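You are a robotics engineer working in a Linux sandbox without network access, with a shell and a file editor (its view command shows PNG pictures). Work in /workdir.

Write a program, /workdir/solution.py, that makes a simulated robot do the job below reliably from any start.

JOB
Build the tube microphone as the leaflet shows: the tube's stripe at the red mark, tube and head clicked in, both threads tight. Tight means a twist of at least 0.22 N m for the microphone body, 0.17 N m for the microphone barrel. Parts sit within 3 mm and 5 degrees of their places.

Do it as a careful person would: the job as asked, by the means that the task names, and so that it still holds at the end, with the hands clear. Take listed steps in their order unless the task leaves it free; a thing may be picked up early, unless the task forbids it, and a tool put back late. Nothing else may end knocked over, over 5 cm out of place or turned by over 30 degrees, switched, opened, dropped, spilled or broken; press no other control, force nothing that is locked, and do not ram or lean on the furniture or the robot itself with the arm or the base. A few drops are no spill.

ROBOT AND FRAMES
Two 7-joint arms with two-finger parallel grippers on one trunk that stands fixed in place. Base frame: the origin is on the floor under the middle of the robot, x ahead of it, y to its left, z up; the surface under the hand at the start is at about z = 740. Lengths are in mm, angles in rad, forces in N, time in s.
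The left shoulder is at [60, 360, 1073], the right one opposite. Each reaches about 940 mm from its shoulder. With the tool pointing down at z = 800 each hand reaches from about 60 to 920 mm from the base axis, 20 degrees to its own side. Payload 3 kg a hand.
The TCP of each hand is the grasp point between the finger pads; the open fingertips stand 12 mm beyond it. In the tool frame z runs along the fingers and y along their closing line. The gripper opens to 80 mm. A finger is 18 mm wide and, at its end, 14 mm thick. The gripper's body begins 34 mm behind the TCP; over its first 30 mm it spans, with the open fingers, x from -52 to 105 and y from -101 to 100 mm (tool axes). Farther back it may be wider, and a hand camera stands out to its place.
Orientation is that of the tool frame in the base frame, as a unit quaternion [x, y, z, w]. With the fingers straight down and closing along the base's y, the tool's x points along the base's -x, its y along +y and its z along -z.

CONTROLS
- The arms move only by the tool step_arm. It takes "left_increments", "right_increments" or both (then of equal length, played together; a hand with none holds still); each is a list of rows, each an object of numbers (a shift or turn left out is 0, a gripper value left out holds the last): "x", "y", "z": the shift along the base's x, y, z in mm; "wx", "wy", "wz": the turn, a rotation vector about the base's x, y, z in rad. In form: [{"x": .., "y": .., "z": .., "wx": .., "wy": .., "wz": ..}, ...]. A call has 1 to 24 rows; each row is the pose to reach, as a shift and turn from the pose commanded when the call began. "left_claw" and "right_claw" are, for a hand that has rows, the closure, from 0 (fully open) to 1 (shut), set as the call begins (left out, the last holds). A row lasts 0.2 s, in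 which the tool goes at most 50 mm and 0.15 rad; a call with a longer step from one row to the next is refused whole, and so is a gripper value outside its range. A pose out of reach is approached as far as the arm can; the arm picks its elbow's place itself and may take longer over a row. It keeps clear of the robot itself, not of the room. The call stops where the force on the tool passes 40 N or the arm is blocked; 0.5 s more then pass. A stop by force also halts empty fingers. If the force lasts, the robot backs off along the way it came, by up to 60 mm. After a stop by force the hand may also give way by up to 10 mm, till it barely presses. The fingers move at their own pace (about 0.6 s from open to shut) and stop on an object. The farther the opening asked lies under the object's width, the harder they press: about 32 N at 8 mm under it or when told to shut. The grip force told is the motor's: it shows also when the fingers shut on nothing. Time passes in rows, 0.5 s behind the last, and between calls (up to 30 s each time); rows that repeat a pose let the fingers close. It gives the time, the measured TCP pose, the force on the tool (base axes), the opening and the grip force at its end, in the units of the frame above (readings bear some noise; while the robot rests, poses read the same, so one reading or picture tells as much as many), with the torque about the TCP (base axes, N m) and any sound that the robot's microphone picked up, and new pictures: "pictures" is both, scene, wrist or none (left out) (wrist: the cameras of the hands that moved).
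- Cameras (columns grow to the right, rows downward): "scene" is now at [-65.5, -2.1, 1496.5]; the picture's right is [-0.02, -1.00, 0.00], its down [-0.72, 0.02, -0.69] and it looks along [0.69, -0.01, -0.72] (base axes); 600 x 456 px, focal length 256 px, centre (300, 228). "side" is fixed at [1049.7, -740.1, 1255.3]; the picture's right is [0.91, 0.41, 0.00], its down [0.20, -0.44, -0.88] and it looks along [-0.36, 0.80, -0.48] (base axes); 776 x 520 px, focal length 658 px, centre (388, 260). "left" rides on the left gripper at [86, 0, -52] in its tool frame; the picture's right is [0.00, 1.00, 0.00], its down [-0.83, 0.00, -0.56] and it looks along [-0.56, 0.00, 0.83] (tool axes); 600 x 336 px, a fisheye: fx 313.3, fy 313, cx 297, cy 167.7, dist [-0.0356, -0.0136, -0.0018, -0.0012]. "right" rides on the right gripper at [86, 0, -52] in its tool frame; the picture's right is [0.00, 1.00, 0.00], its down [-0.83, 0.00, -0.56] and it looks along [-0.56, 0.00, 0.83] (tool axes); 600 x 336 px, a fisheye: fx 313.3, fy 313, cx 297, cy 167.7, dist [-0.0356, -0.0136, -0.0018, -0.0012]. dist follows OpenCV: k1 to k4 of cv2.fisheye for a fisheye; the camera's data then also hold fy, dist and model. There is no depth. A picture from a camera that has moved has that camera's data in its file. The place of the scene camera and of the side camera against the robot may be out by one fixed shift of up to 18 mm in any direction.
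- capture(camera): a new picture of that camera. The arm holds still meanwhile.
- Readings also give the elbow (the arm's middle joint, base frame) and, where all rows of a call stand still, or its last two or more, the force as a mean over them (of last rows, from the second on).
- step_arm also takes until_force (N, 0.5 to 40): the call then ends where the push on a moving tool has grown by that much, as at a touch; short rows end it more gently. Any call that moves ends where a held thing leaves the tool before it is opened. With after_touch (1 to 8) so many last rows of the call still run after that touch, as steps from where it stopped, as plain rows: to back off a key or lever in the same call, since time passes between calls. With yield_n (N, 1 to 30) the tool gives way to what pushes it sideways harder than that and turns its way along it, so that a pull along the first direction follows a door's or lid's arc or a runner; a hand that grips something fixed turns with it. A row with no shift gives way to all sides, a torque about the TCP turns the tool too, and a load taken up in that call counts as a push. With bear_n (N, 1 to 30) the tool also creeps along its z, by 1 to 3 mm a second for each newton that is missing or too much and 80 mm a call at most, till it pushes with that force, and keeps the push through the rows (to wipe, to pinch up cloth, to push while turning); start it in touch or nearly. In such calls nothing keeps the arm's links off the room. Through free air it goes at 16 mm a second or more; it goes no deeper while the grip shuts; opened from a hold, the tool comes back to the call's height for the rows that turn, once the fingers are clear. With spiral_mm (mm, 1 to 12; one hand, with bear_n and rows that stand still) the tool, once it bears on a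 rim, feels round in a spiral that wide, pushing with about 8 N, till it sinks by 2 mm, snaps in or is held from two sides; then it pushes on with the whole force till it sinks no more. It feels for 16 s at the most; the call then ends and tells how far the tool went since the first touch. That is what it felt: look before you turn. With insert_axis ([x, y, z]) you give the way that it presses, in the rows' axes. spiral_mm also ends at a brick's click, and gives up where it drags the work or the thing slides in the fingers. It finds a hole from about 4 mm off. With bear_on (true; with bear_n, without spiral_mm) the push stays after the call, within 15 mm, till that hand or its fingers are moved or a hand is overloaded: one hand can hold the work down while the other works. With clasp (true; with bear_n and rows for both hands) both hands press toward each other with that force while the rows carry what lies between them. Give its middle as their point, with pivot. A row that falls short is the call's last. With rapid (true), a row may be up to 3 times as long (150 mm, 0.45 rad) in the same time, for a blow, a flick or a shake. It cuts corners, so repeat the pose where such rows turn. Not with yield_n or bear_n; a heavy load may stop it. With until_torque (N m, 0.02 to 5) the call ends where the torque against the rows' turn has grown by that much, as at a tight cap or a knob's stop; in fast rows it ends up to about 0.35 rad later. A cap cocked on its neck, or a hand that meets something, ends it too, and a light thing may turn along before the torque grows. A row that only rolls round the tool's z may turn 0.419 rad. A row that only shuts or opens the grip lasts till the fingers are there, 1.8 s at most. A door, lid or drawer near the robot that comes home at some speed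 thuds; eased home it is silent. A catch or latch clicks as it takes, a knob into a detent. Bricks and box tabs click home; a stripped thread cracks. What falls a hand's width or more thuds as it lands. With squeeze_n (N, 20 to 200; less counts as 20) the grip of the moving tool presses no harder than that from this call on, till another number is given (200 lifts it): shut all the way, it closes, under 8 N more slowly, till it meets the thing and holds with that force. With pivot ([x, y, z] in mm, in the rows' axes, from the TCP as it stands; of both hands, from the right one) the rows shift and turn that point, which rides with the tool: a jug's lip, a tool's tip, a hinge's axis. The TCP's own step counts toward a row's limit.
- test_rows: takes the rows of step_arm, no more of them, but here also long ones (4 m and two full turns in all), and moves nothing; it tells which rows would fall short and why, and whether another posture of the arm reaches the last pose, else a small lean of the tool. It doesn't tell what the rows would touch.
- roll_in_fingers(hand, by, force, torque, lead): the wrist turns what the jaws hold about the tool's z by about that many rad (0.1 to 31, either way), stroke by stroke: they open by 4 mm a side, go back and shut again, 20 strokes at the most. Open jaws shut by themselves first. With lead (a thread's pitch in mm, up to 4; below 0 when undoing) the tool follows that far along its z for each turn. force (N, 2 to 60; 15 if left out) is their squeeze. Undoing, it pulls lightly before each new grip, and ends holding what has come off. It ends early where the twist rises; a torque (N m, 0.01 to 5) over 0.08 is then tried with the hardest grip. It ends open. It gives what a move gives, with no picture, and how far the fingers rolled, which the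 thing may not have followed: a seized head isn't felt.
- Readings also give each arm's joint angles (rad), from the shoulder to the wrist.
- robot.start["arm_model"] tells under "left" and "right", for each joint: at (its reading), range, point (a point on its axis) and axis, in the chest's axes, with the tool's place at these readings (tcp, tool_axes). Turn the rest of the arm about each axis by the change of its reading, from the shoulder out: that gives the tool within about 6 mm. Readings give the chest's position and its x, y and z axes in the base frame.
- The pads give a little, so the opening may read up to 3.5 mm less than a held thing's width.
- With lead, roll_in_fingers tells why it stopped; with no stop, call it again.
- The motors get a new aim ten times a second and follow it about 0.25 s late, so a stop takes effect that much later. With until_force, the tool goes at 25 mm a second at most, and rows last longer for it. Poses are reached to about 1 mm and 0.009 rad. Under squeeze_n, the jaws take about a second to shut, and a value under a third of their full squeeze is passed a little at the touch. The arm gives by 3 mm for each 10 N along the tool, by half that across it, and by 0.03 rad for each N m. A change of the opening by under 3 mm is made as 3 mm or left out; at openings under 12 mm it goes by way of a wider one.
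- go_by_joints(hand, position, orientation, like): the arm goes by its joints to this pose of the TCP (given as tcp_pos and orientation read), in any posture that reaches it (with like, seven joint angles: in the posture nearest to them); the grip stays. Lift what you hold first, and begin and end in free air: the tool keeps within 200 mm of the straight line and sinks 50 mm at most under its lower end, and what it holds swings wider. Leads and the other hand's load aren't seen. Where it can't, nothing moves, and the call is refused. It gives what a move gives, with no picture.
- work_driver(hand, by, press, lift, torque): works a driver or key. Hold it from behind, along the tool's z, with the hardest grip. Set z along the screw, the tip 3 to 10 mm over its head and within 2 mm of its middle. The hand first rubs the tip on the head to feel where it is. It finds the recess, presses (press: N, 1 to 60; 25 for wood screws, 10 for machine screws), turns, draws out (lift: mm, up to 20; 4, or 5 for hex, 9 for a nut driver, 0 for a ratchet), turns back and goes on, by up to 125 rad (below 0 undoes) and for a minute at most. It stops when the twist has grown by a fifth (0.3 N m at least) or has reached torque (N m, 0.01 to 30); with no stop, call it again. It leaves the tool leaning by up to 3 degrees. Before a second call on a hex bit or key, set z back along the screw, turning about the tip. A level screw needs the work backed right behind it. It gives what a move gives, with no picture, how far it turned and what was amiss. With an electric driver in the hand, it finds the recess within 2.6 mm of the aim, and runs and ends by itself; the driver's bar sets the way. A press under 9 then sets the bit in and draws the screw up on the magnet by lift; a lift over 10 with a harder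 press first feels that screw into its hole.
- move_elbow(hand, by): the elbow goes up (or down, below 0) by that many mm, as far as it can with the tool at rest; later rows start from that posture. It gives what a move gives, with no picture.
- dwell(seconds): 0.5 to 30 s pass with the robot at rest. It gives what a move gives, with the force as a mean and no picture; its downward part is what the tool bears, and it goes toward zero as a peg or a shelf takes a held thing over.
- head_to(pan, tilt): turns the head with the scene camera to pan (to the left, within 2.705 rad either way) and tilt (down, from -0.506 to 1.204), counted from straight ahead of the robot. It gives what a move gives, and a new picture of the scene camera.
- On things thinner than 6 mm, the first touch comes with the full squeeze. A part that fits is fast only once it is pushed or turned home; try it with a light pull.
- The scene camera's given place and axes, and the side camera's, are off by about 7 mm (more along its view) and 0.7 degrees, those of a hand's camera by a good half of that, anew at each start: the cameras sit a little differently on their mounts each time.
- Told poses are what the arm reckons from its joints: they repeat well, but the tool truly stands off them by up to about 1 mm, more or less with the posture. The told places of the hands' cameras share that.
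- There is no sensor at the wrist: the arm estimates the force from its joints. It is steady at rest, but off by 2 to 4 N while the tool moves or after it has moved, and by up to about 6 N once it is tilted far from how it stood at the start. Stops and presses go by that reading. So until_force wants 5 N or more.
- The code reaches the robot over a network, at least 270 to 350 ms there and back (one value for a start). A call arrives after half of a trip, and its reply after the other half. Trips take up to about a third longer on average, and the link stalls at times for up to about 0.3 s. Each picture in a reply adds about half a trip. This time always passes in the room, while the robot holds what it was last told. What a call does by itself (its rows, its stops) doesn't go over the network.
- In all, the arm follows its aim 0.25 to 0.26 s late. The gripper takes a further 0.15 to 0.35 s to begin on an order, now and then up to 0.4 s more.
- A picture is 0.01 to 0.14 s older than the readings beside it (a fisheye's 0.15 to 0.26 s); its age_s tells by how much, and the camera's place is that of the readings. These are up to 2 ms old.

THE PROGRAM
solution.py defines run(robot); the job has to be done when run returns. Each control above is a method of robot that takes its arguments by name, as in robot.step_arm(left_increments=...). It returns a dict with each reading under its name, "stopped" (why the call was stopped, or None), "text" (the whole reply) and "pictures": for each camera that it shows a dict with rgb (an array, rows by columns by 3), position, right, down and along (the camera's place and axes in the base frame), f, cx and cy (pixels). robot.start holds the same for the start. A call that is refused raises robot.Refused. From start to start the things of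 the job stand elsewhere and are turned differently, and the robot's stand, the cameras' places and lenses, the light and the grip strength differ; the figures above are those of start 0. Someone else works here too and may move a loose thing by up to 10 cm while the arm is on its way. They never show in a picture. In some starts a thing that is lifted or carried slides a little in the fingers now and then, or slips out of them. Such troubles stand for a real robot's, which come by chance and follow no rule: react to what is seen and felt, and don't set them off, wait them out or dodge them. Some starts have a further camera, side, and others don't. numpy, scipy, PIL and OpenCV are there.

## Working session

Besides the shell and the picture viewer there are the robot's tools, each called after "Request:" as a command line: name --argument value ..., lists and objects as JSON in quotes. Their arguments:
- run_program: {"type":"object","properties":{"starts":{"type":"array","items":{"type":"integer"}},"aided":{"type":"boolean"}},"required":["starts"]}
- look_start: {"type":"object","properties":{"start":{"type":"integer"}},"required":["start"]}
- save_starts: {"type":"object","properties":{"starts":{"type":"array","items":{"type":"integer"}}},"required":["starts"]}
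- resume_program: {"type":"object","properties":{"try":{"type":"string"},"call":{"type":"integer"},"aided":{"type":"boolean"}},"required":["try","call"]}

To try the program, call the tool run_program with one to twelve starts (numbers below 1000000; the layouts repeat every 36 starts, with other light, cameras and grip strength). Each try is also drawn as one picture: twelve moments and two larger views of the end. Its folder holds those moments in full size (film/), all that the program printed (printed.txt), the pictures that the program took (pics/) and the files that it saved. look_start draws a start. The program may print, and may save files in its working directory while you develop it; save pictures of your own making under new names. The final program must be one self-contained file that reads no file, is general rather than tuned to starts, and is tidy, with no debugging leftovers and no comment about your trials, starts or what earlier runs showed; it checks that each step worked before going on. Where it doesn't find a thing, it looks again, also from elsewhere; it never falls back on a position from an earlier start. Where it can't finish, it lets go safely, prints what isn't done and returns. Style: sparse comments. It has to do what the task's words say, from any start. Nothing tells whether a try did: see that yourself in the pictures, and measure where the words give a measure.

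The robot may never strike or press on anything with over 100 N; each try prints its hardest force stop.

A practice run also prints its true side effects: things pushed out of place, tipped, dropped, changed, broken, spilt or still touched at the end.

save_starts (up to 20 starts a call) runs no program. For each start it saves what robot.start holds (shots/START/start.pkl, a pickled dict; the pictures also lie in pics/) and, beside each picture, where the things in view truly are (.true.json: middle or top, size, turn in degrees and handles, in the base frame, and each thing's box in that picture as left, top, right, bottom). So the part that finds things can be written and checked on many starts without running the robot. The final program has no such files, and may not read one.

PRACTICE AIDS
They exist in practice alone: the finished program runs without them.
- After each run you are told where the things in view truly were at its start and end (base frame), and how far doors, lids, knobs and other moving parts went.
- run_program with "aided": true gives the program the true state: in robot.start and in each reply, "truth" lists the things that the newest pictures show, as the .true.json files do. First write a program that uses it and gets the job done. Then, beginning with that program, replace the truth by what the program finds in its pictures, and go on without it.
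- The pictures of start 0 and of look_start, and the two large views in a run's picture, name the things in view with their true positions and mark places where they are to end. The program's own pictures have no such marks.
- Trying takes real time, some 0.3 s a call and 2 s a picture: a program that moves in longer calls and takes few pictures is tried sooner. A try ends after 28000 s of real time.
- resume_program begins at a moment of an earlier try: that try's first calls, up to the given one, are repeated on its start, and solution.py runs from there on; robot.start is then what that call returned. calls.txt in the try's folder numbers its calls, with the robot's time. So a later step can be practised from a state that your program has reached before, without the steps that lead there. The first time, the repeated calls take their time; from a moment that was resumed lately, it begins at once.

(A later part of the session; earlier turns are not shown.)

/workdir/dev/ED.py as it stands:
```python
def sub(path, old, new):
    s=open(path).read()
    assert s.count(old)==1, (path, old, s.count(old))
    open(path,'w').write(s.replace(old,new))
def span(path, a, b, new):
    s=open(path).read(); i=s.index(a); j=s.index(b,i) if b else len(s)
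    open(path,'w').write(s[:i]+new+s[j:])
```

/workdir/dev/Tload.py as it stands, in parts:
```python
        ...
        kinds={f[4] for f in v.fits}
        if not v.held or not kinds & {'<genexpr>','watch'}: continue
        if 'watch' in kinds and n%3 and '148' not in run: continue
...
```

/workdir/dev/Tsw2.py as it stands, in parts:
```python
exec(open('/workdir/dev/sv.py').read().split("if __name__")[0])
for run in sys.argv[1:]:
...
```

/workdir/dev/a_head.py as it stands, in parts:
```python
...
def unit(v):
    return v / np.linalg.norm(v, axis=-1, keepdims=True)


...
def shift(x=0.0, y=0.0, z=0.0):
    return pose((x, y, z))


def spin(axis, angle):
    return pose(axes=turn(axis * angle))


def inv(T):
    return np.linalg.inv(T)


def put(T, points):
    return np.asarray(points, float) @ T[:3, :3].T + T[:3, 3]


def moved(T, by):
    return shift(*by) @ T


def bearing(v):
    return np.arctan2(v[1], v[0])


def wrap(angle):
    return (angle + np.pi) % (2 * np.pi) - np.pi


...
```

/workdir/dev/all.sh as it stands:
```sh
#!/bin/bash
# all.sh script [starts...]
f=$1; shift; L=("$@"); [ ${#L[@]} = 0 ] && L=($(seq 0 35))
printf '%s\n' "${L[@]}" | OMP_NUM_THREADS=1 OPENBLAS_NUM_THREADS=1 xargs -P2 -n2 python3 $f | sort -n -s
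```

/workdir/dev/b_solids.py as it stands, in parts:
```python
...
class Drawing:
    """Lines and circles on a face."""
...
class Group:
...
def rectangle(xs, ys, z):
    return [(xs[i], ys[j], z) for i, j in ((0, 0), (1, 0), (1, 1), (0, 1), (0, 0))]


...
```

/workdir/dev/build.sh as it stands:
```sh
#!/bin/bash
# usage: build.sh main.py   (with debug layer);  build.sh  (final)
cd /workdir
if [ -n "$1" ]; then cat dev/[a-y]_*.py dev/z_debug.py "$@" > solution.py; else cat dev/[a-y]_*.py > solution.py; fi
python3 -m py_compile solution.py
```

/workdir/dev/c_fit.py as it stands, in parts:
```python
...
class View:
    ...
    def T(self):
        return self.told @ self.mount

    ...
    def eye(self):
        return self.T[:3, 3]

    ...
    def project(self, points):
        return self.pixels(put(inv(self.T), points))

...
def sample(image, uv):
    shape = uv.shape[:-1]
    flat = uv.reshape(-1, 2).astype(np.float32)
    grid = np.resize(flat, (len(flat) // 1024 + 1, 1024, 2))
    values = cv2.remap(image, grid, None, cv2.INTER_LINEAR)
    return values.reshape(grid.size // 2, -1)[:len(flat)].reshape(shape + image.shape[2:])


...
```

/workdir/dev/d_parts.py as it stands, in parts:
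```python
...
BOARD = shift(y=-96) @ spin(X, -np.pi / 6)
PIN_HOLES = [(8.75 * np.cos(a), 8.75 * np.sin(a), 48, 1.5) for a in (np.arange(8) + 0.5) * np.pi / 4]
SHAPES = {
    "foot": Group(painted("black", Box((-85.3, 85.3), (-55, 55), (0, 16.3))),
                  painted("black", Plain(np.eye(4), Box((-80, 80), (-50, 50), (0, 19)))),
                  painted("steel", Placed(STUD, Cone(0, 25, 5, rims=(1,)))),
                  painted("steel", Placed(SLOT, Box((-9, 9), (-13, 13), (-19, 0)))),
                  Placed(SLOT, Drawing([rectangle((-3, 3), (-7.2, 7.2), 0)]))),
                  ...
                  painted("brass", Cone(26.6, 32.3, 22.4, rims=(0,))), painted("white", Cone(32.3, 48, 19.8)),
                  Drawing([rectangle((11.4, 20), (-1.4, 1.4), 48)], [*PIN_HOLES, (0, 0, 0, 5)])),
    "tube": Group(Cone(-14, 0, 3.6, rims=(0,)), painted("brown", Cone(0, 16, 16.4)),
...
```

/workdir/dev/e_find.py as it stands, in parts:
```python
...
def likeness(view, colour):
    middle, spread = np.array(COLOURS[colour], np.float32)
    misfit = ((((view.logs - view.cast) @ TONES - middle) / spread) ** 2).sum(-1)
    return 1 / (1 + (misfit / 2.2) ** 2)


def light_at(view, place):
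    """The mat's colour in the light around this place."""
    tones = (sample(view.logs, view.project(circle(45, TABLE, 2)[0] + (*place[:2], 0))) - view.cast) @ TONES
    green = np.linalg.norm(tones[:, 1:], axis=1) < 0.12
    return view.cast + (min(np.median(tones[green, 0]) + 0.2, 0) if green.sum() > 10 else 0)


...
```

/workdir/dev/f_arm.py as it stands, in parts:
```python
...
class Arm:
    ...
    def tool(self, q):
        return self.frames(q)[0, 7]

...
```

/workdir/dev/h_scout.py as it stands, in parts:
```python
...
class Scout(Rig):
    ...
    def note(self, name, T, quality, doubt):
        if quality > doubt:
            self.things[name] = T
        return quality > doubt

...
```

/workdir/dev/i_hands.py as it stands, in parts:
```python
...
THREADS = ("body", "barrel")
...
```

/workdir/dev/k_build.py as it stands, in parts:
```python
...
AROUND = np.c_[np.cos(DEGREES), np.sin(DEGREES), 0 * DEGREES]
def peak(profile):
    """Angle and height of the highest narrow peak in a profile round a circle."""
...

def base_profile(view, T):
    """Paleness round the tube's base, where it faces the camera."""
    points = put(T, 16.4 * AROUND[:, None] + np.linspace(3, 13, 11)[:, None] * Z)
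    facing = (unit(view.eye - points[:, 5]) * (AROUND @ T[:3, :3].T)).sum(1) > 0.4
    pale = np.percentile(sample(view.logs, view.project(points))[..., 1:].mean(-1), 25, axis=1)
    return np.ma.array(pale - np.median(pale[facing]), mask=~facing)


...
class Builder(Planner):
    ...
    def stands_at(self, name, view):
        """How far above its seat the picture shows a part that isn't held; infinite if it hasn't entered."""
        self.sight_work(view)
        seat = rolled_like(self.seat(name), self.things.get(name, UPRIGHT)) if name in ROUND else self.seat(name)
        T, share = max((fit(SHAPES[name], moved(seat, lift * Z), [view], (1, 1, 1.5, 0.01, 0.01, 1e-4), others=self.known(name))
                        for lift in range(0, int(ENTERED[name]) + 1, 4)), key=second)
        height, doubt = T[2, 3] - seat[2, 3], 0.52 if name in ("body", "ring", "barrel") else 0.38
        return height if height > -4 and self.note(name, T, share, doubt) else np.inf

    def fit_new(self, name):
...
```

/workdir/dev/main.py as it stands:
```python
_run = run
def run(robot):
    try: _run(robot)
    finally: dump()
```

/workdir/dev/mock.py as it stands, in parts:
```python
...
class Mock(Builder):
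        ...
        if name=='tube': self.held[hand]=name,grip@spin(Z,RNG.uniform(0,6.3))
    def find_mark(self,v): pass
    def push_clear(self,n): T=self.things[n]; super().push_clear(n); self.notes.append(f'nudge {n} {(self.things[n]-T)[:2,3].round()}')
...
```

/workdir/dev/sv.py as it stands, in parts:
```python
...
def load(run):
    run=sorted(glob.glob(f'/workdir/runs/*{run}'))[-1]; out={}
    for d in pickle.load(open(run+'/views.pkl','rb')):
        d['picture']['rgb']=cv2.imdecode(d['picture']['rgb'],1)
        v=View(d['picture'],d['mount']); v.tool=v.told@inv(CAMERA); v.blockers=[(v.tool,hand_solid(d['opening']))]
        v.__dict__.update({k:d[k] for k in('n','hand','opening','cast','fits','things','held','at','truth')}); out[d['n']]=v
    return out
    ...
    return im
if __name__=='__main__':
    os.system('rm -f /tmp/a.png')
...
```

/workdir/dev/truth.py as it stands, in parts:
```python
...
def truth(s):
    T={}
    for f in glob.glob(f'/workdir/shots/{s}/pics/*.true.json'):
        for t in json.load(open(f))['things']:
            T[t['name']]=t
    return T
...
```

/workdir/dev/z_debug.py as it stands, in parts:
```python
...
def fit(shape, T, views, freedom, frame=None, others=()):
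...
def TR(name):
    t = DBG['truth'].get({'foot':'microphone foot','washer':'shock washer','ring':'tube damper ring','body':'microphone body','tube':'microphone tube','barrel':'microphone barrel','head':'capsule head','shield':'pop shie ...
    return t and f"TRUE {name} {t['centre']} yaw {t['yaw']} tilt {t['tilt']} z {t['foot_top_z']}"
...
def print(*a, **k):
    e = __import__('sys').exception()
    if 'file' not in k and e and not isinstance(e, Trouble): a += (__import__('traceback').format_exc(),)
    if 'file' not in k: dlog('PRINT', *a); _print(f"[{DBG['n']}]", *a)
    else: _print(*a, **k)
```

```bash
cd /workdir/dev; cat > Tring2.py <<'E'
exec(open('/workdir/dev/sv.py').read().split("if __name__")[0])
for run in sys.argv[1:]:
    V=load(run)
    for n,v in V.items():
        f=[f for f in v.fits if f[0]=='ring' and f[4]=='<genexpr>']
        if not f or 'tube' not in v.things: continue
        g=[f for f in v.fits if f[0]=='group']
        th=dict(v.things); d=g[-1][1]@inv(th['foot']) if g else np.eye(4)
        for k in('foot','washer','body','tube'): th[k]=d@th[k]
        seat=th['tube']@shift(z=16); others=[(T,SHAPES[k]) for k,T in th.items() if k!='ring']
        low=[fit(SHAPES['ring'],moved(seat,l*Z),[v],(1,1,1.5,.01,.01,1e-4),others=others) for l in(0,4,8)]
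        high=[fit(SHAPES['ring'],moved(seat,l*Z),[v],(1.5,1.5,2,.12,.12,1e-4),others=others) for l in(18,24,30)]
        v.cast=light_at(v,seat[:3,3]); red=likeness(v,'red')
        def wall(l):
            p=put(seat,19.5*AROUND[::6,None]+(l+np.linspace(2,10,4))[:,None]*Z); face=(unit(v.eye-p[:,1])*(AROUND[::6]@seat[:3,:3].T)).sum(1)>0.1
            return sample(red,v.project(p[face])).mean()
        t=v.truth.get('tube damper ring',{}).get('centre',[0,0,0])
        print(run,n,'z',t[2],'low %.2f high %.2f'%(max(s for _,s in low),max(s for _,s in high)),'red',np.array([wall(l) for l in(0,6,12,24)]),flush=True)
E
./all.sh Tring2.py $(cd ../runs; ls -d 038_* 040_* 041_*) | sort -k4,4n -k6,6n | cut -c1-120
grep -h -A0 "check_load .* ring" ../runs/041_start259/log.txt ../runs/041_start270/log.txt ../runs/041_start266/log.txt | cut -c1-170
```

```text
040_start240 203 z 746.0 low 0.32 high 0.30 red [0.23 0.21 0.17 0.13]
038_start204 272 z 746.0 low 0.35 high 0.29 red [0.22 0.26 0.19 0.09]
041_start270 246 z 844.0 low 0.57 high 0.55 red [0.91 0.77 0.63 0.46]
041_start258 185 z 844.0 low 0.59 high 0.35 red [0.91 0.87 0.83 0.53]
041_start254 282 z 844.0 low 0.68 high 0.57 red [0.54 0.92 0.99 0.98]
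041_start275 196 z 844.0 low 0.68 high 0.31 red [0.68 0.73 0.7  0.5 ]
041_start265 186 z 844.0 low 0.69 high 0.33 red [0.87 0.83 0.8  0.61]
041_start260 191 z 844.0 low 0.72 high 0.39 red [0.8  0.86 0.77 0.55]
041_start262 210 z 844.0 low 0.72 high 0.33 red [0.64 0.82 0.79 0.59]
038_start201 263 z 844.0 low 0.73 high 0.39 red [0.95 0.96 0.94 0.43]
038_start201 247 z 844.0 low 0.74 high 0.46 red [0.95 0.98 0.98 0.64]
040_start236 279 z 844.0 low 0.74 high 0.35 red [0.91 0.96 0.96 0.51]
038_start192 256 z 844.0 low 0.75 high 0.46 red [0.71 0.73 0.61 0.38]
038_start201 252 z 844.0 low 0.75 high 0.47 red [0.9  0.95 0.96 0.55]
038_start202 254 z 844.0 low 0.75 high 0.49 red [0.69 0.63 0.55 0.44]
040_start217 238 z 844.0 low 0.75 high 0.36 red [0.79 0.78 0.66 0.45]
041_start259 231 z 844.0 low 0.75 high 0.48 red [0.8  0.82 0.85 0.62]
038_start206 242 z 844.0 low 0.77 high 0.38 red [0.88 0.84 0.77 0.51]
038_start209 233 z 844.0 low 0.77 high 0.33 red [0.75 0.65 0.54 0.35]
040_start220 231 z 844.0 low 0.77 high 0.43 red [0.75 0.97 0.97 0.75]
040_start236 263 z 844.0 low 0.77 high 0.51 red [0.9  0.97 0.97 0.72]
041_start266 208 z 844.0 low 0.78 high 0.41 red [0.94 0.96 0.98 0.63]
041_start263 192 z 844.0 low 0.79 high 0.32 red [0.91 0.84 0.76 0.49]
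040_start225 292 z 844.0 low 0.80 high 0.44 red [0.93 0.96 0.97 0.58]
040_start236 268 z 844.0 low 0.81 high 0.30 red [0.74 0.76 0.74 0.33]
041_start254 292 z 844.0 low 0.81 high 0.37 red [0.85 0.89 0.94 0.45]
041_start257 192 z 844.0 low 0.81 high 0.40 red [0.77 0.78 0.66 0.44]
040_start219 301 z 844.0 low 0.82 high 0.45 red [0.7  0.75 0.67 0.53]
040_start225 308 z 844.0 low 0.82 high 0.36 red [0.96 0.96 0.92 0.43]
041_start254 284 z 844.0 low 0.82 high 0.32 red [0.86 0.87 0.81 0.43]
038_start215 269 z 844.0 low 0.83 high 0.43 red [0.97 0.97 0.97 0.61]
040_start231 415 z 844.0 low 0.83 high 0.46 red [0.82 0.71 0.62 0.55]
040_start216 259 z 844.0 low 0.84 high 0.45 red [0.86 0.74 0.61 0.44]
040_start225 297 z 844.0 low 0.84 high 0.36 red [0.7  0.71 0.65 0.54]
040_start246 565 z 844.0 low 0.84 high 0.42 red [0.75 0.78 0.78 0.61]
040_start242 232 z 844.0 low 0.85 high 0.42 red [0.76 0.72 0.61 0.55]
038_start199 274 z 844.0 low 0.91 high 0.42 red [0.76 0.82 0.83 0.46]
041_start259 192 z 868.0 low 0.39 high 0.77 red [0.24 0.19 0.16 0.78]
041_start259 190 z 868.0 low 0.44 high 0.73 red [0.2  0.18 0.2  0.81]
040_start216 223 z 869.0 low 0.39 high 0.74 red [0.17 0.14 0.1  0.5 ]
041_start270 208 z 869.0 low 0.40 high 0.73 red [0.21 0.16 0.13 0.77]
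041_start270 203 z 869.0 low 0.47 high 0.78 red [0.17 0.14 0.14 0.82]
040_start216 218 z 869.0 low 0.51 high 0.75 red [0.19 0.17 0.11 0.86]
[181]    check_load right ring at [ 0.  0. 13.] z [-0. -0. -1.] TRUE ring [621.0, -36.0, 914.0] yaw 78.0 tilt 0 z [908.0, 920.0]
--
[183]    check_load right ring at [ 0.  0. 13.] z [-0. -0. -1.] TRUE ring [623.0, -37.0, 897.0] yaw 78.0 tilt 0 z [891.0, 903.0]
--
[185]    check_load right ring at [ 0.  0. 13.] z [-0. -0. -1.] TRUE ring [622.0, -37.0, 889.0] yaw 77.0 tilt 1 z [883.0, 896.0]
--
[203]    check_load left ring at [-0.  0. 13.] z [-0.  0. -1.] TRUE ring [622.0, -38.0, 914.0] yaw 76.0 tilt 5 z [906.0, 922.0]
--
[222]    check_load left ring at [ 0. -0. 13.] z [-0. -0. -1.] TRUE ring [621.0, -37.0, 915.0] yaw 105.0 tilt 0 z [909.0, 921.0]
--
[224]    check_load left ring at [ 0. -0. 13.] z [-0. -0. -1.] TRUE ring [623.0, -37.0, 896.0] yaw 105.0 tilt 0 z [890.0, 902.0]
--
[226]    check_load left ring at [ 0. -0. 13.] z [-0. -0. -1.] TRUE ring [622.0, -36.0, 890.0] yaw 105.0 tilt 0 z [884.0, 896.0]
--
[194]    check_load right ring at [-0.  0. 13.] z [-0. -0. -1.] TRUE ring [683.0, 5.0, 916.0] yaw -95.0 tilt 0 z [909.0, 922.0]
--
[196]    check_load right ring at [-0.  0. 13.] z [-0. -0. -1.] TRUE ring [684.0, 5.0, 897.0] yaw -95.0 tilt 0 z [891.0, 903.0]
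--
[198]    check_load right ring at [-0.  0. 13.] z [-0. -0. -1.] TRUE ring [685.0, 5.0, 890.0] yaw -95.0 tilt 0 z [884.0, 896.0]
--
[216]    check_load left ring at [-0.  0. 13.] z [-0.  0. -1.] TRUE ring [683.0, 5.0, 914.0] yaw -94.0 tilt 12 z [904.0, 924.0]
--
[237]    check_load left ring at [-0.  0. 13.] z [-0.  0. -1.] TRUE ring [682.0, 7.0, 915.0] yaw -4.0 tilt 1 z [909.0, 922.0]
--
[239]    check_load left ring at [-0.  0. 13.] z [-0.  0. -1.] TRUE ring [681.0, 5.0, 897.0] yaw -3.0 tilt 0 z [891.0, 903.0]
--
[241]    check_load left ring at [-0.  0. 13.] z [-0.  0. -1.] TRUE ring [682.0, 5.0, 891.0] yaw -3.0 tilt 0 z [885.0, 897.0]
--
[199]    check_load left ring at [-0. -0. 13.] z [-0.  0. -1.] TRUE ring [772.0, 156.0, 916.0] yaw 65.0 tilt 1 z [909.0, 922.0]
--
[201]    check_load left ring at [-0. -0. 13.] z [-0.  0. -1.] TRUE ring [771.0, 153.0, 899.0] yaw 65.0 tilt 0 z [893.0, 905.0]
--
[203]    check_load left ring at [-0. -0. 13.] z [-0.  0. -1.] TRUE ring [771.0, 154.0, 891.0] yaw 65.0 tilt 1 z [885.0, 897.0]
```

```bash
cd /workdir/dev; python3 - <<'E'
from ED import *
sub('k_build.py','''def base_profile(view, T):
    """Paleness round the tube's base, where it faces the camera."""
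    points = put(T, 16.4 * AROUND[:, None] + np.linspace(3, 13, 11)[:, None] * Z)
    facing = (unit(view.eye - points[:, 5]) * (AROUND @ T[:3, :3].T)).sum(1) > 0.4
    pale = np.percentile(sample(view.logs, view.project(points))[..., 1:].mean(-1), 25, axis=1)
    return np.ma.array(pale - np.median(pale[facing]), mask=~facing)
''','''def wall(view, T, radius, low, high):
    """Pixels round a cylinder's wall, by degree and height, and how squarely each degree faces the camera."""
    points = put(T, radius * AROUND[:, None] + np.linspace(low, high, 11)[:, None] * Z)
    return view.project(points), (unit(view.eye - points[:, 5]) * (AROUND @ T[:3, :3].T)).sum(1)


def ring_at(view, T):
    view.cast = light_at(view, T[:3, 3])
    pixels, facing = wall(view, T, 19.5, 2, 10)
    return sample(likeness(view, "red"), pixels[facing > facing.max() - 0.3]).mean() > 0.38


def base_profile(view, T):
    """Paleness round the tube's base, where it faces the camera."""
    pixels, facing = wall(view, T, 16.4, 3, 13)
    pale = np.percentile(sample(view.logs, pixels)[..., 1:].mean(-1), 25, axis=1)
    return np.ma.array(pale - np.median(pale[facing > 0.4]), mask=facing <= 0.4)
''')
sub('k_build.py','''        height, doubt = T[2, 3] - seat[2, 3], 0.52 if name in ("body", "ring", "barrel") else 0.38
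        return height if height > -4 and self.note(name, T, share, doubt) else np.inf
''','''        height = T[2, 3] - seat[2, 3]
        there = height > -4 and (name != "ring" or ring_at(view, T))
        return height if there and self.note(name, T, share, 0.52 if name in THREADS else 0.38) else np.inf
''')
sub('Tring2.py',"""'red',np.array([wall(l) for l in(0,6,12,24)])""","""'red',(lambda px,fa: round(sample(red,px[fa>fa.max()-.3]).mean(),2))(*WALL(v,max(low,key=second)[0],19.5,2,10)),ring_at(v,max(low,key=second)[0])""")
sub('Tring2.py',"for run in sys.argv[1:]:","WALL=wall\nfor run in sys.argv[1:]:")
sub('Tring2.py',"def wall(l):","def wall_(l):")
E
./all.sh Tring2.py $(cd ../runs; ls -d 038_* 040_* 041_*) | sort -k10,10n | cut -c1-120 | head -14
cat > Tyaw.py <<'E'
exec(open('/workdir/dev/sv.py').read().split("if __name__")[0])
for run in sys.argv[1:]:
    V=load(run); last=None; after=None
    for n,v in V.items():
        if v.hand in v.held and v.held[v.hand][0]=='tube' and any(f[0]=='group' for f in v.fits): last=v; after=None
        elif last is not None and after is None: after=v
    if last is None: continue
    v=last; g=[f for f in v.fits if f[0]=='group'][-1]; body=g[1]@inv(v.things['foot'])@v.things['body']; tube=v.tool@v.held[v.hand][1]
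    D=lambda T,t: np.degrees(wrap(bearing(T[:,0])-np.radians(t['yaw'])))
    end=V[max(V)].truth
    print(run,'body err %.1f tube err %.1f'%(D(body,v.truth['microphone body']),D(tube,v.truth['microphone tube'])),'diff before',v.truth['microphone tube']['yaw']-v.truth['microphone body']['yaw'],'after',after.truth['microphone tube']['yaw']-after.truth['microphone body']['yaw'],'end',end['microphone tube']['yaw']-end['microphone body']['yaw'],v.hand,flush=True)
E
./all.sh Tyaw.py $(cd ../runs; ls -d 038_* 040_* 041_*) | sort
```

```text
040_start216 218 z 869.0 low 0.51 high 0.75 red 0.12 False
041_start270 203 z 869.0 low 0.47 high 0.78 red 0.12 False
041_start259 192 z 868.0 low 0.39 high 0.77 red 0.14 False
040_start216 223 z 869.0 low 0.39 high 0.74 red 0.16 False
041_start259 190 z 868.0 low 0.44 high 0.73 red 0.16 False
041_start270 208 z 869.0 low 0.40 high 0.73 red 0.17 False
038_start204 272 z 746.0 low 0.35 high 0.29 red 0.18 False
040_start240 203 z 746.0 low 0.32 high 0.30 red 0.2 False
038_start202 254 z 844.0 low 0.75 high 0.49 red 0.7 True
040_start225 297 z 844.0 low 0.84 high 0.36 red 0.74 True
040_start219 301 z 844.0 low 0.82 high 0.45 red 0.75 True
040_start242 232 z 844.0 low 0.85 high 0.42 red 0.76 True
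038_start209 233 z 844.0 low 0.77 high 0.33 red 0.77 True
040_start236 268 z 844.0 low 0.81 high 0.30 red 0.77 True
038_start192 body err -90.6 tube err -90.5 diff before 0.0 after 0.0 end -1.0 right
038_start199 body err -90.2 tube err -90.1 diff before 0.0 after -1.0 end -1.0 right
038_start201 body err -89.5 tube err -92.5 diff before 3.0 after 3.0 end 3.0 left
038_start202 body err -89.8 tube err -91.0 diff before 1.0 after 1.0 end 1.0 right
038_start204 body err -90.6 tube err -89.6 diff before -1.0 after -1.0 end -1.0 right
038_start206 body err -87.7 tube err -90.6 diff before 3.0 after 3.0 end 3.0 left
038_start209 body err -91.9 tube err -90.9 diff before -1.0 after 0.0 end -1.0 right
038_start215 body err -89.9 tube err -90.2 diff before 0.0 after 1.0 end 0.0 right
040_start216 body err -88.9 tube err -90.6 diff before 2.0 after 1.0 end 1.0 right
040_start217 body err -87.6 tube err -90.5 diff before 3.0 after 3.0 end 3.0 right
040_start219 body err -89.2 tube err -92.1 diff before 3.0 after 3.0 end 2.0 left
040_start220 body err -89.5 tube err -90.4 diff before 1.0 after 1.0 end 1.0 right
040_start225 body err -89.8 tube err -91.0 diff before 1.0 after 1.0 end 2.0 right
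040_start231 body err -88.9 tube err -90.0 diff before 1.0 after 1.0 end 1.0 left
040_start232 body err -87.1 tube err -90.5 diff before 5.0 after 282.0 end 282.0 right
040_start236 body err -90.3 tube err -89.3 diff before -1.0 after -1.0 end -1.0 right
040_start240 body err -90.2 tube err -91.0 diff before 1.0 after 1.0 end 1.0 right
040_start242 body err -89.8 tube err -90.7 diff before 1.0 after 1.0 end 1.0 right
040_start246 body err -90.7 tube err -90.9 diff before 0.0 after 0.0 end 0.0 right
041_start254 body err -88.8 tube err -90.7 diff before 2.0 after 2.0 end 2.0 right
041_start257 body err -89.5 tube err -90.4 diff before 1.0 after 1.0 end 1.0 left
041_start258 body err -89.5 tube err -90.4 diff before 1.0 after 1.0 end 0.0 left
041_start259 body err -90.2 tube err -90.3 diff before 0.0 after 0.0 end 0.0 right
041_start260 body err -92.1 tube err -90.7 diff before -1.0 after -1.0 end -2.0 left
041_start262 body err -89.7 tube err -90.4 diff before 1.0 after 0.0 end 0.0 right
041_start263 body err -91.4 tube err -91.5 diff before 0.0 after 0.0 end -1.0 right
041_start265 body err -89.5 tube err -90.3 diff before 1.0 after 1.0 end 1.0 left
041_start266 body err -89.5 tube err -91.7 diff before 2.0 after 2.0 end 2.0 left
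041_start270 body err -87.7 tube err -90.7 diff before 3.0 after 3.0 end 3.0 left
041_start275 body err -90.3 tube err -90.3 diff before 0.0 after 0.0 end 0.0 right
```

```bash
cd /workdir/dev; cat > Tyaw.py <<'E'
exec(open('/workdir/dev/sv.py').read().split("if __name__")[0])
for run in sys.argv[1:]:
    V=load(run); last=None; mk=None
    for n,v in V.items():
        if any(f[4]=='find_mark' for f in v.fits): mk=v
        if v.hand in v.held and v.held[v.hand][0]=='tube' and any(f[0]=='group' for f in v.fits): last=v
    if last is None: continue
    v=last; g=[f for f in v.fits if f[0]=='group'][-1]; body=g[1]@inv(v.things['foot'])@v.things['body']
    D=lambda T,t,o=90: np.degrees(wrap(bearing(T[:,0])-np.radians(t['yaw']-o)))
    fm=[f for f in mk.fits if f[4]=='find_mark']; T=fm[0][1]
    points = put(T, AROUND[:, None] * np.linspace(13, 18, 6)[:, None] + 48 * Z)
    redness = (sample(mk.logs, mk.project(points)) @ (1, -1, 0)).mean(1)
    angle, strength = peak(redness - np.median(redness))
    tb=mk.truth['microphone body']; gm=[f for f in mk.fits if f[0]=='group'][-1]
    az=np.degrees(wrap(bearing(put(inv(fm[-1][1]),mk.eye))))
    print(run,mk.n,'peak %.1f (%.2f) fit %.1f at set_on %.1f | foot err %.1f -> %.1f | az %.0f'%(D(T@spin(Z,angle),tb),strength,D(fm[-1][1],tb),D(body,v.truth['microphone body']),D(gm[1],mk.truth['microphone foot'],0),D(g[1],v.truth['microphone foot'],0),az),flush=True)
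E
./all.sh Tyaw.py $(cd ../runs; ls -d 038_* 040_* 041_*) | sort
```

```text
038_start192 155 peak -1.9 (1.01) fit -1.3 at set_on -0.6 | foot err -0.1 -> 0.6 | az 62
038_start199 168 peak 0.6 (0.84) fit 0.3 at set_on -0.2 | foot err -0.0 -> -0.5 | az -162
038_start201 127 peak 0.6 (0.93) fit 0.4 at set_on 0.5 | foot err 0.4 -> 0.4 | az -160
038_start202 96 peak 0.8 (0.87) fit 0.4 at set_on 0.2 | foot err 0.4 -> 0.2 | az -118
038_start204 202 peak -1.0 (0.78) fit -0.7 at set_on -0.6 | foot err 0.2 -> 0.3 | az 149
038_start206 146 peak 2.9 (0.77) fit 2.5 at set_on 2.3 | foot err 0.6 -> 0.3 | az -89
038_start209 136 peak -1.9 (0.88) fit -1.7 at set_on -1.9 | foot err 0.2 -> -0.0 | az 86
038_start215 129 peak 0.1 (1.01) fit 0.2 at set_on 0.1 | foot err 0.1 -> 0.1 | az 7
040_start216 120 peak 1.1 (0.84) fit 0.6 at set_on 1.1 | foot err 0.2 -> 0.7 | az -137
040_start217 137 peak 2.8 (0.88) fit 2.5 at set_on 2.4 | foot err 0.4 -> 0.3 | az -122
040_start219 162 peak 0.5 (0.68) fit 0.2 at set_on 0.8 | foot err 0.2 -> 0.7 | az -142
040_start220 133 peak 0.5 (0.76) fit 0.4 at set_on 0.5 | foot err -0.2 -> -0.0 | az -114
040_start225 194 peak 0.5 (0.89) fit 0.1 at set_on 0.2 | foot err -0.0 -> 0.0 | az -115
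040_start231 284 peak 1.5 (0.97) fit 0.9 at set_on 1.1 | foot err -0.0 -> 0.1 | az -96
040_start232 144 peak 0.2 (0.96) fit 0.2 at set_on 2.9 | foot err -0.2 -> -2.5 | az 16
040_start236 151 peak -0.6 (0.98) fit -0.3 at set_on -0.3 | foot err 0.7 -> 0.7 | az 26
040_start240 129 peak -0.3 (0.63) fit -0.4 at set_on -0.2 | foot err -0.2 -> -0.0 | az -174
040_start242 137 peak 0.6 (0.81) fit 0.4 at set_on 0.2 | foot err -0.0 -> -0.2 | az -149
040_start246 256 peak -1.0 (0.83) fit -0.8 at set_on -0.7 | foot err -0.6 -> -0.4 | az 127
041_start254 132 peak 1.5 (0.90) fit 1.2 at set_on 1.2 | foot err -0.1 -> -0.1 | az -55
041_start257 97 peak 0.1 (0.83) fit 0.2 at set_on 0.5 | foot err 0.4 -> 0.7 | az -176
041_start258 95 peak 1.2 (0.91) fit 0.8 at set_on 0.5 | foot err 0.3 -> -0.0 | az -129
041_start259 97 peak -0.5 (0.98) fit -0.4 at set_on -0.2 | foot err 0.6 -> 0.8 | az 167
041_start260 96 peak -2.3 (0.90) fit -2.0 at set_on -2.1 | foot err 0.4 -> 0.4 | az 62
041_start262 107 peak 1.1 (0.79) fit 0.7 at set_on 0.3 | foot err 12.8 -> -0.2 | az -125
041_start263 94 peak -1.5 (0.99) fit -1.3 at set_on -1.4 | foot err -0.3 -> -0.4 | az 47
041_start265 89 peak 0.6 (0.92) fit 0.4 at set_on 0.5 | foot err 0.2 -> 0.3 | az -154
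041_start266 99 peak 0.7 (0.86) fit 0.6 at set_on 0.5 | foot err -0.1 -> -0.1 | az -47
041_start270 107 peak 2.7 (0.79) fit 2.5 at set_on 2.3 | foot err -0.0 -> -0.3 | az -82
041_start275 93 peak -0.5 (1.02) fit -0.3 at set_on -0.3 | foot err -0.2 -> -0.2 | az 23
```

```bash
cd /workdir/dev; cat > Tyaw2.py <<'E'
exec(open('/workdir/dev/sv.py').read().split("if __name__")[0])
for run in sys.argv[1:]:
    V=load(run); mk=None
    for n,v in V.items():
        if any(f[4]=='find_mark' for f in v.fits): mk=v
    if mk is None: continue
    D=lambda T,t,o=90: np.degrees(wrap(bearing(T[:,0])-np.radians(t['yaw']-o)))
    fm=[f for f in mk.fits if f[4]=='find_mark']; T=fm[0][1]; tb=mk.truth['microphone body']; out=[]
    others=[(P,SHAPES[k]) for k,P in mk.things.items() if k!='body']
    for h in (48,48.5,49,49.5):
        points = put(T, AROUND[:, None] * np.linspace(13, 18, 6)[:, None] + h * Z)
        redness = (sample(mk.logs, mk.project(points)) @ (1, -1, 0)).mean(1)
        angle, strength = peak(redness - np.median(redness))
        sh=Group(*SHAPES['body'].solids[:-1],Drawing([rectangle((11.4, 20), (-1.4, 1.4), h)], [*PIN_HOLES, (0, 0, 0, 5)]))
        out+=[D(T@spin(Z,angle),tb),D(fit(sh,T@spin(Z,angle),[mk],(1,1,.5,1e-4,1e-4,.03),others=others)[0],tb)]
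    print(run[-3:],*np.round(out,2),flush=True)
E
./all.sh Tyaw2.py $(cd ../runs; ls -d 038_* 040_* 041_*) > /tmp/o.txt; python3 -c "
import numpy as np; a=np.loadtxt('/tmp/o.txt'); np.set_printoptions(precision=2,suppress=True); print(a[:,1:].mean(0),a[:,1:].std(0),abs(a[:,1:]).max(0),sep='\n')"; python3 sv.py r041_start270 c3 s3 b220,90,380,250 107 n 107 r038_start206 146
```

```text
[ 0.29  0.2  -0.12 -0.14 -0.52 -0.5  -0.93 -0.86]
[1.3  1.07 0.54 0.51 1.41 1.37 2.59 2.45]
[2.88 2.55 1.15 1.12 2.79 2.69 4.38 4.13]
```

View /tmp/a.png

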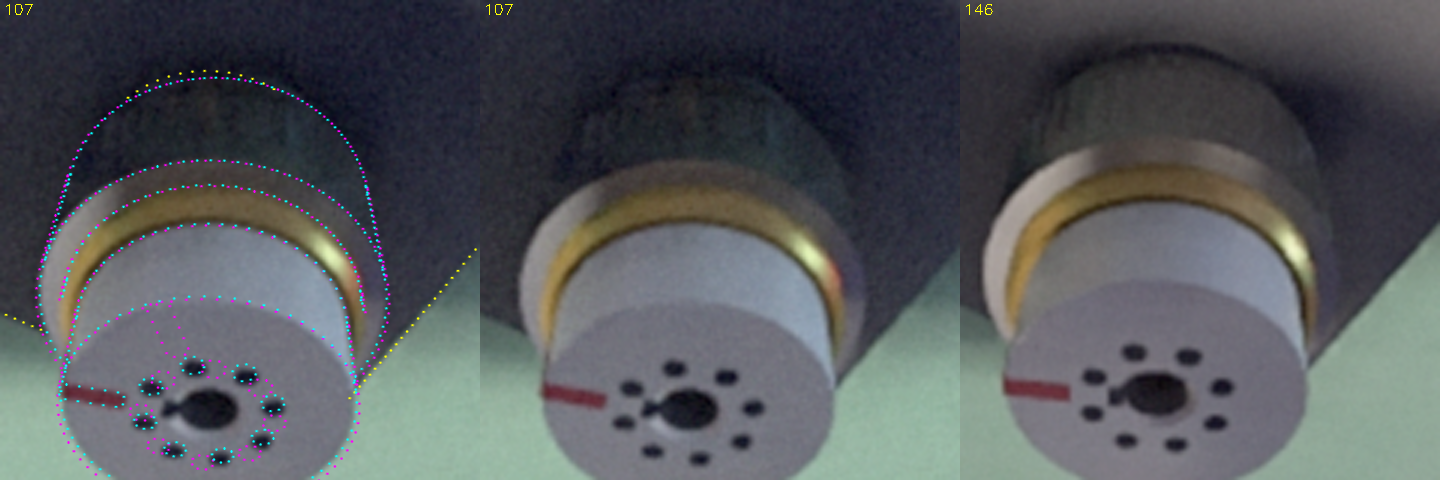

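```bash
cd /workdir/dev; python3 - <<'E'
from ED import *
sub('d_parts.py','rectangle((11.4, 20), (-1.4, 1.4), 48)','rectangle((11.4, 20), (-1.4, 1.4), MARK_TOP)')
sub('d_parts.py','PIN_HOLES = [','MARK_TOP = 48.5\nPIN_HOLES = [')
sub('k_build.py','np.linspace(13, 18, 6)[:, None] + 48 * Z)','np.linspace(13, 18, 6)[:, None] + MARK_TOP * Z)')
E
python3 mock.py 2; cd ..; dev/build.sh dev/main.py
```

```text
 2 14 241 d0.0(2s)
```

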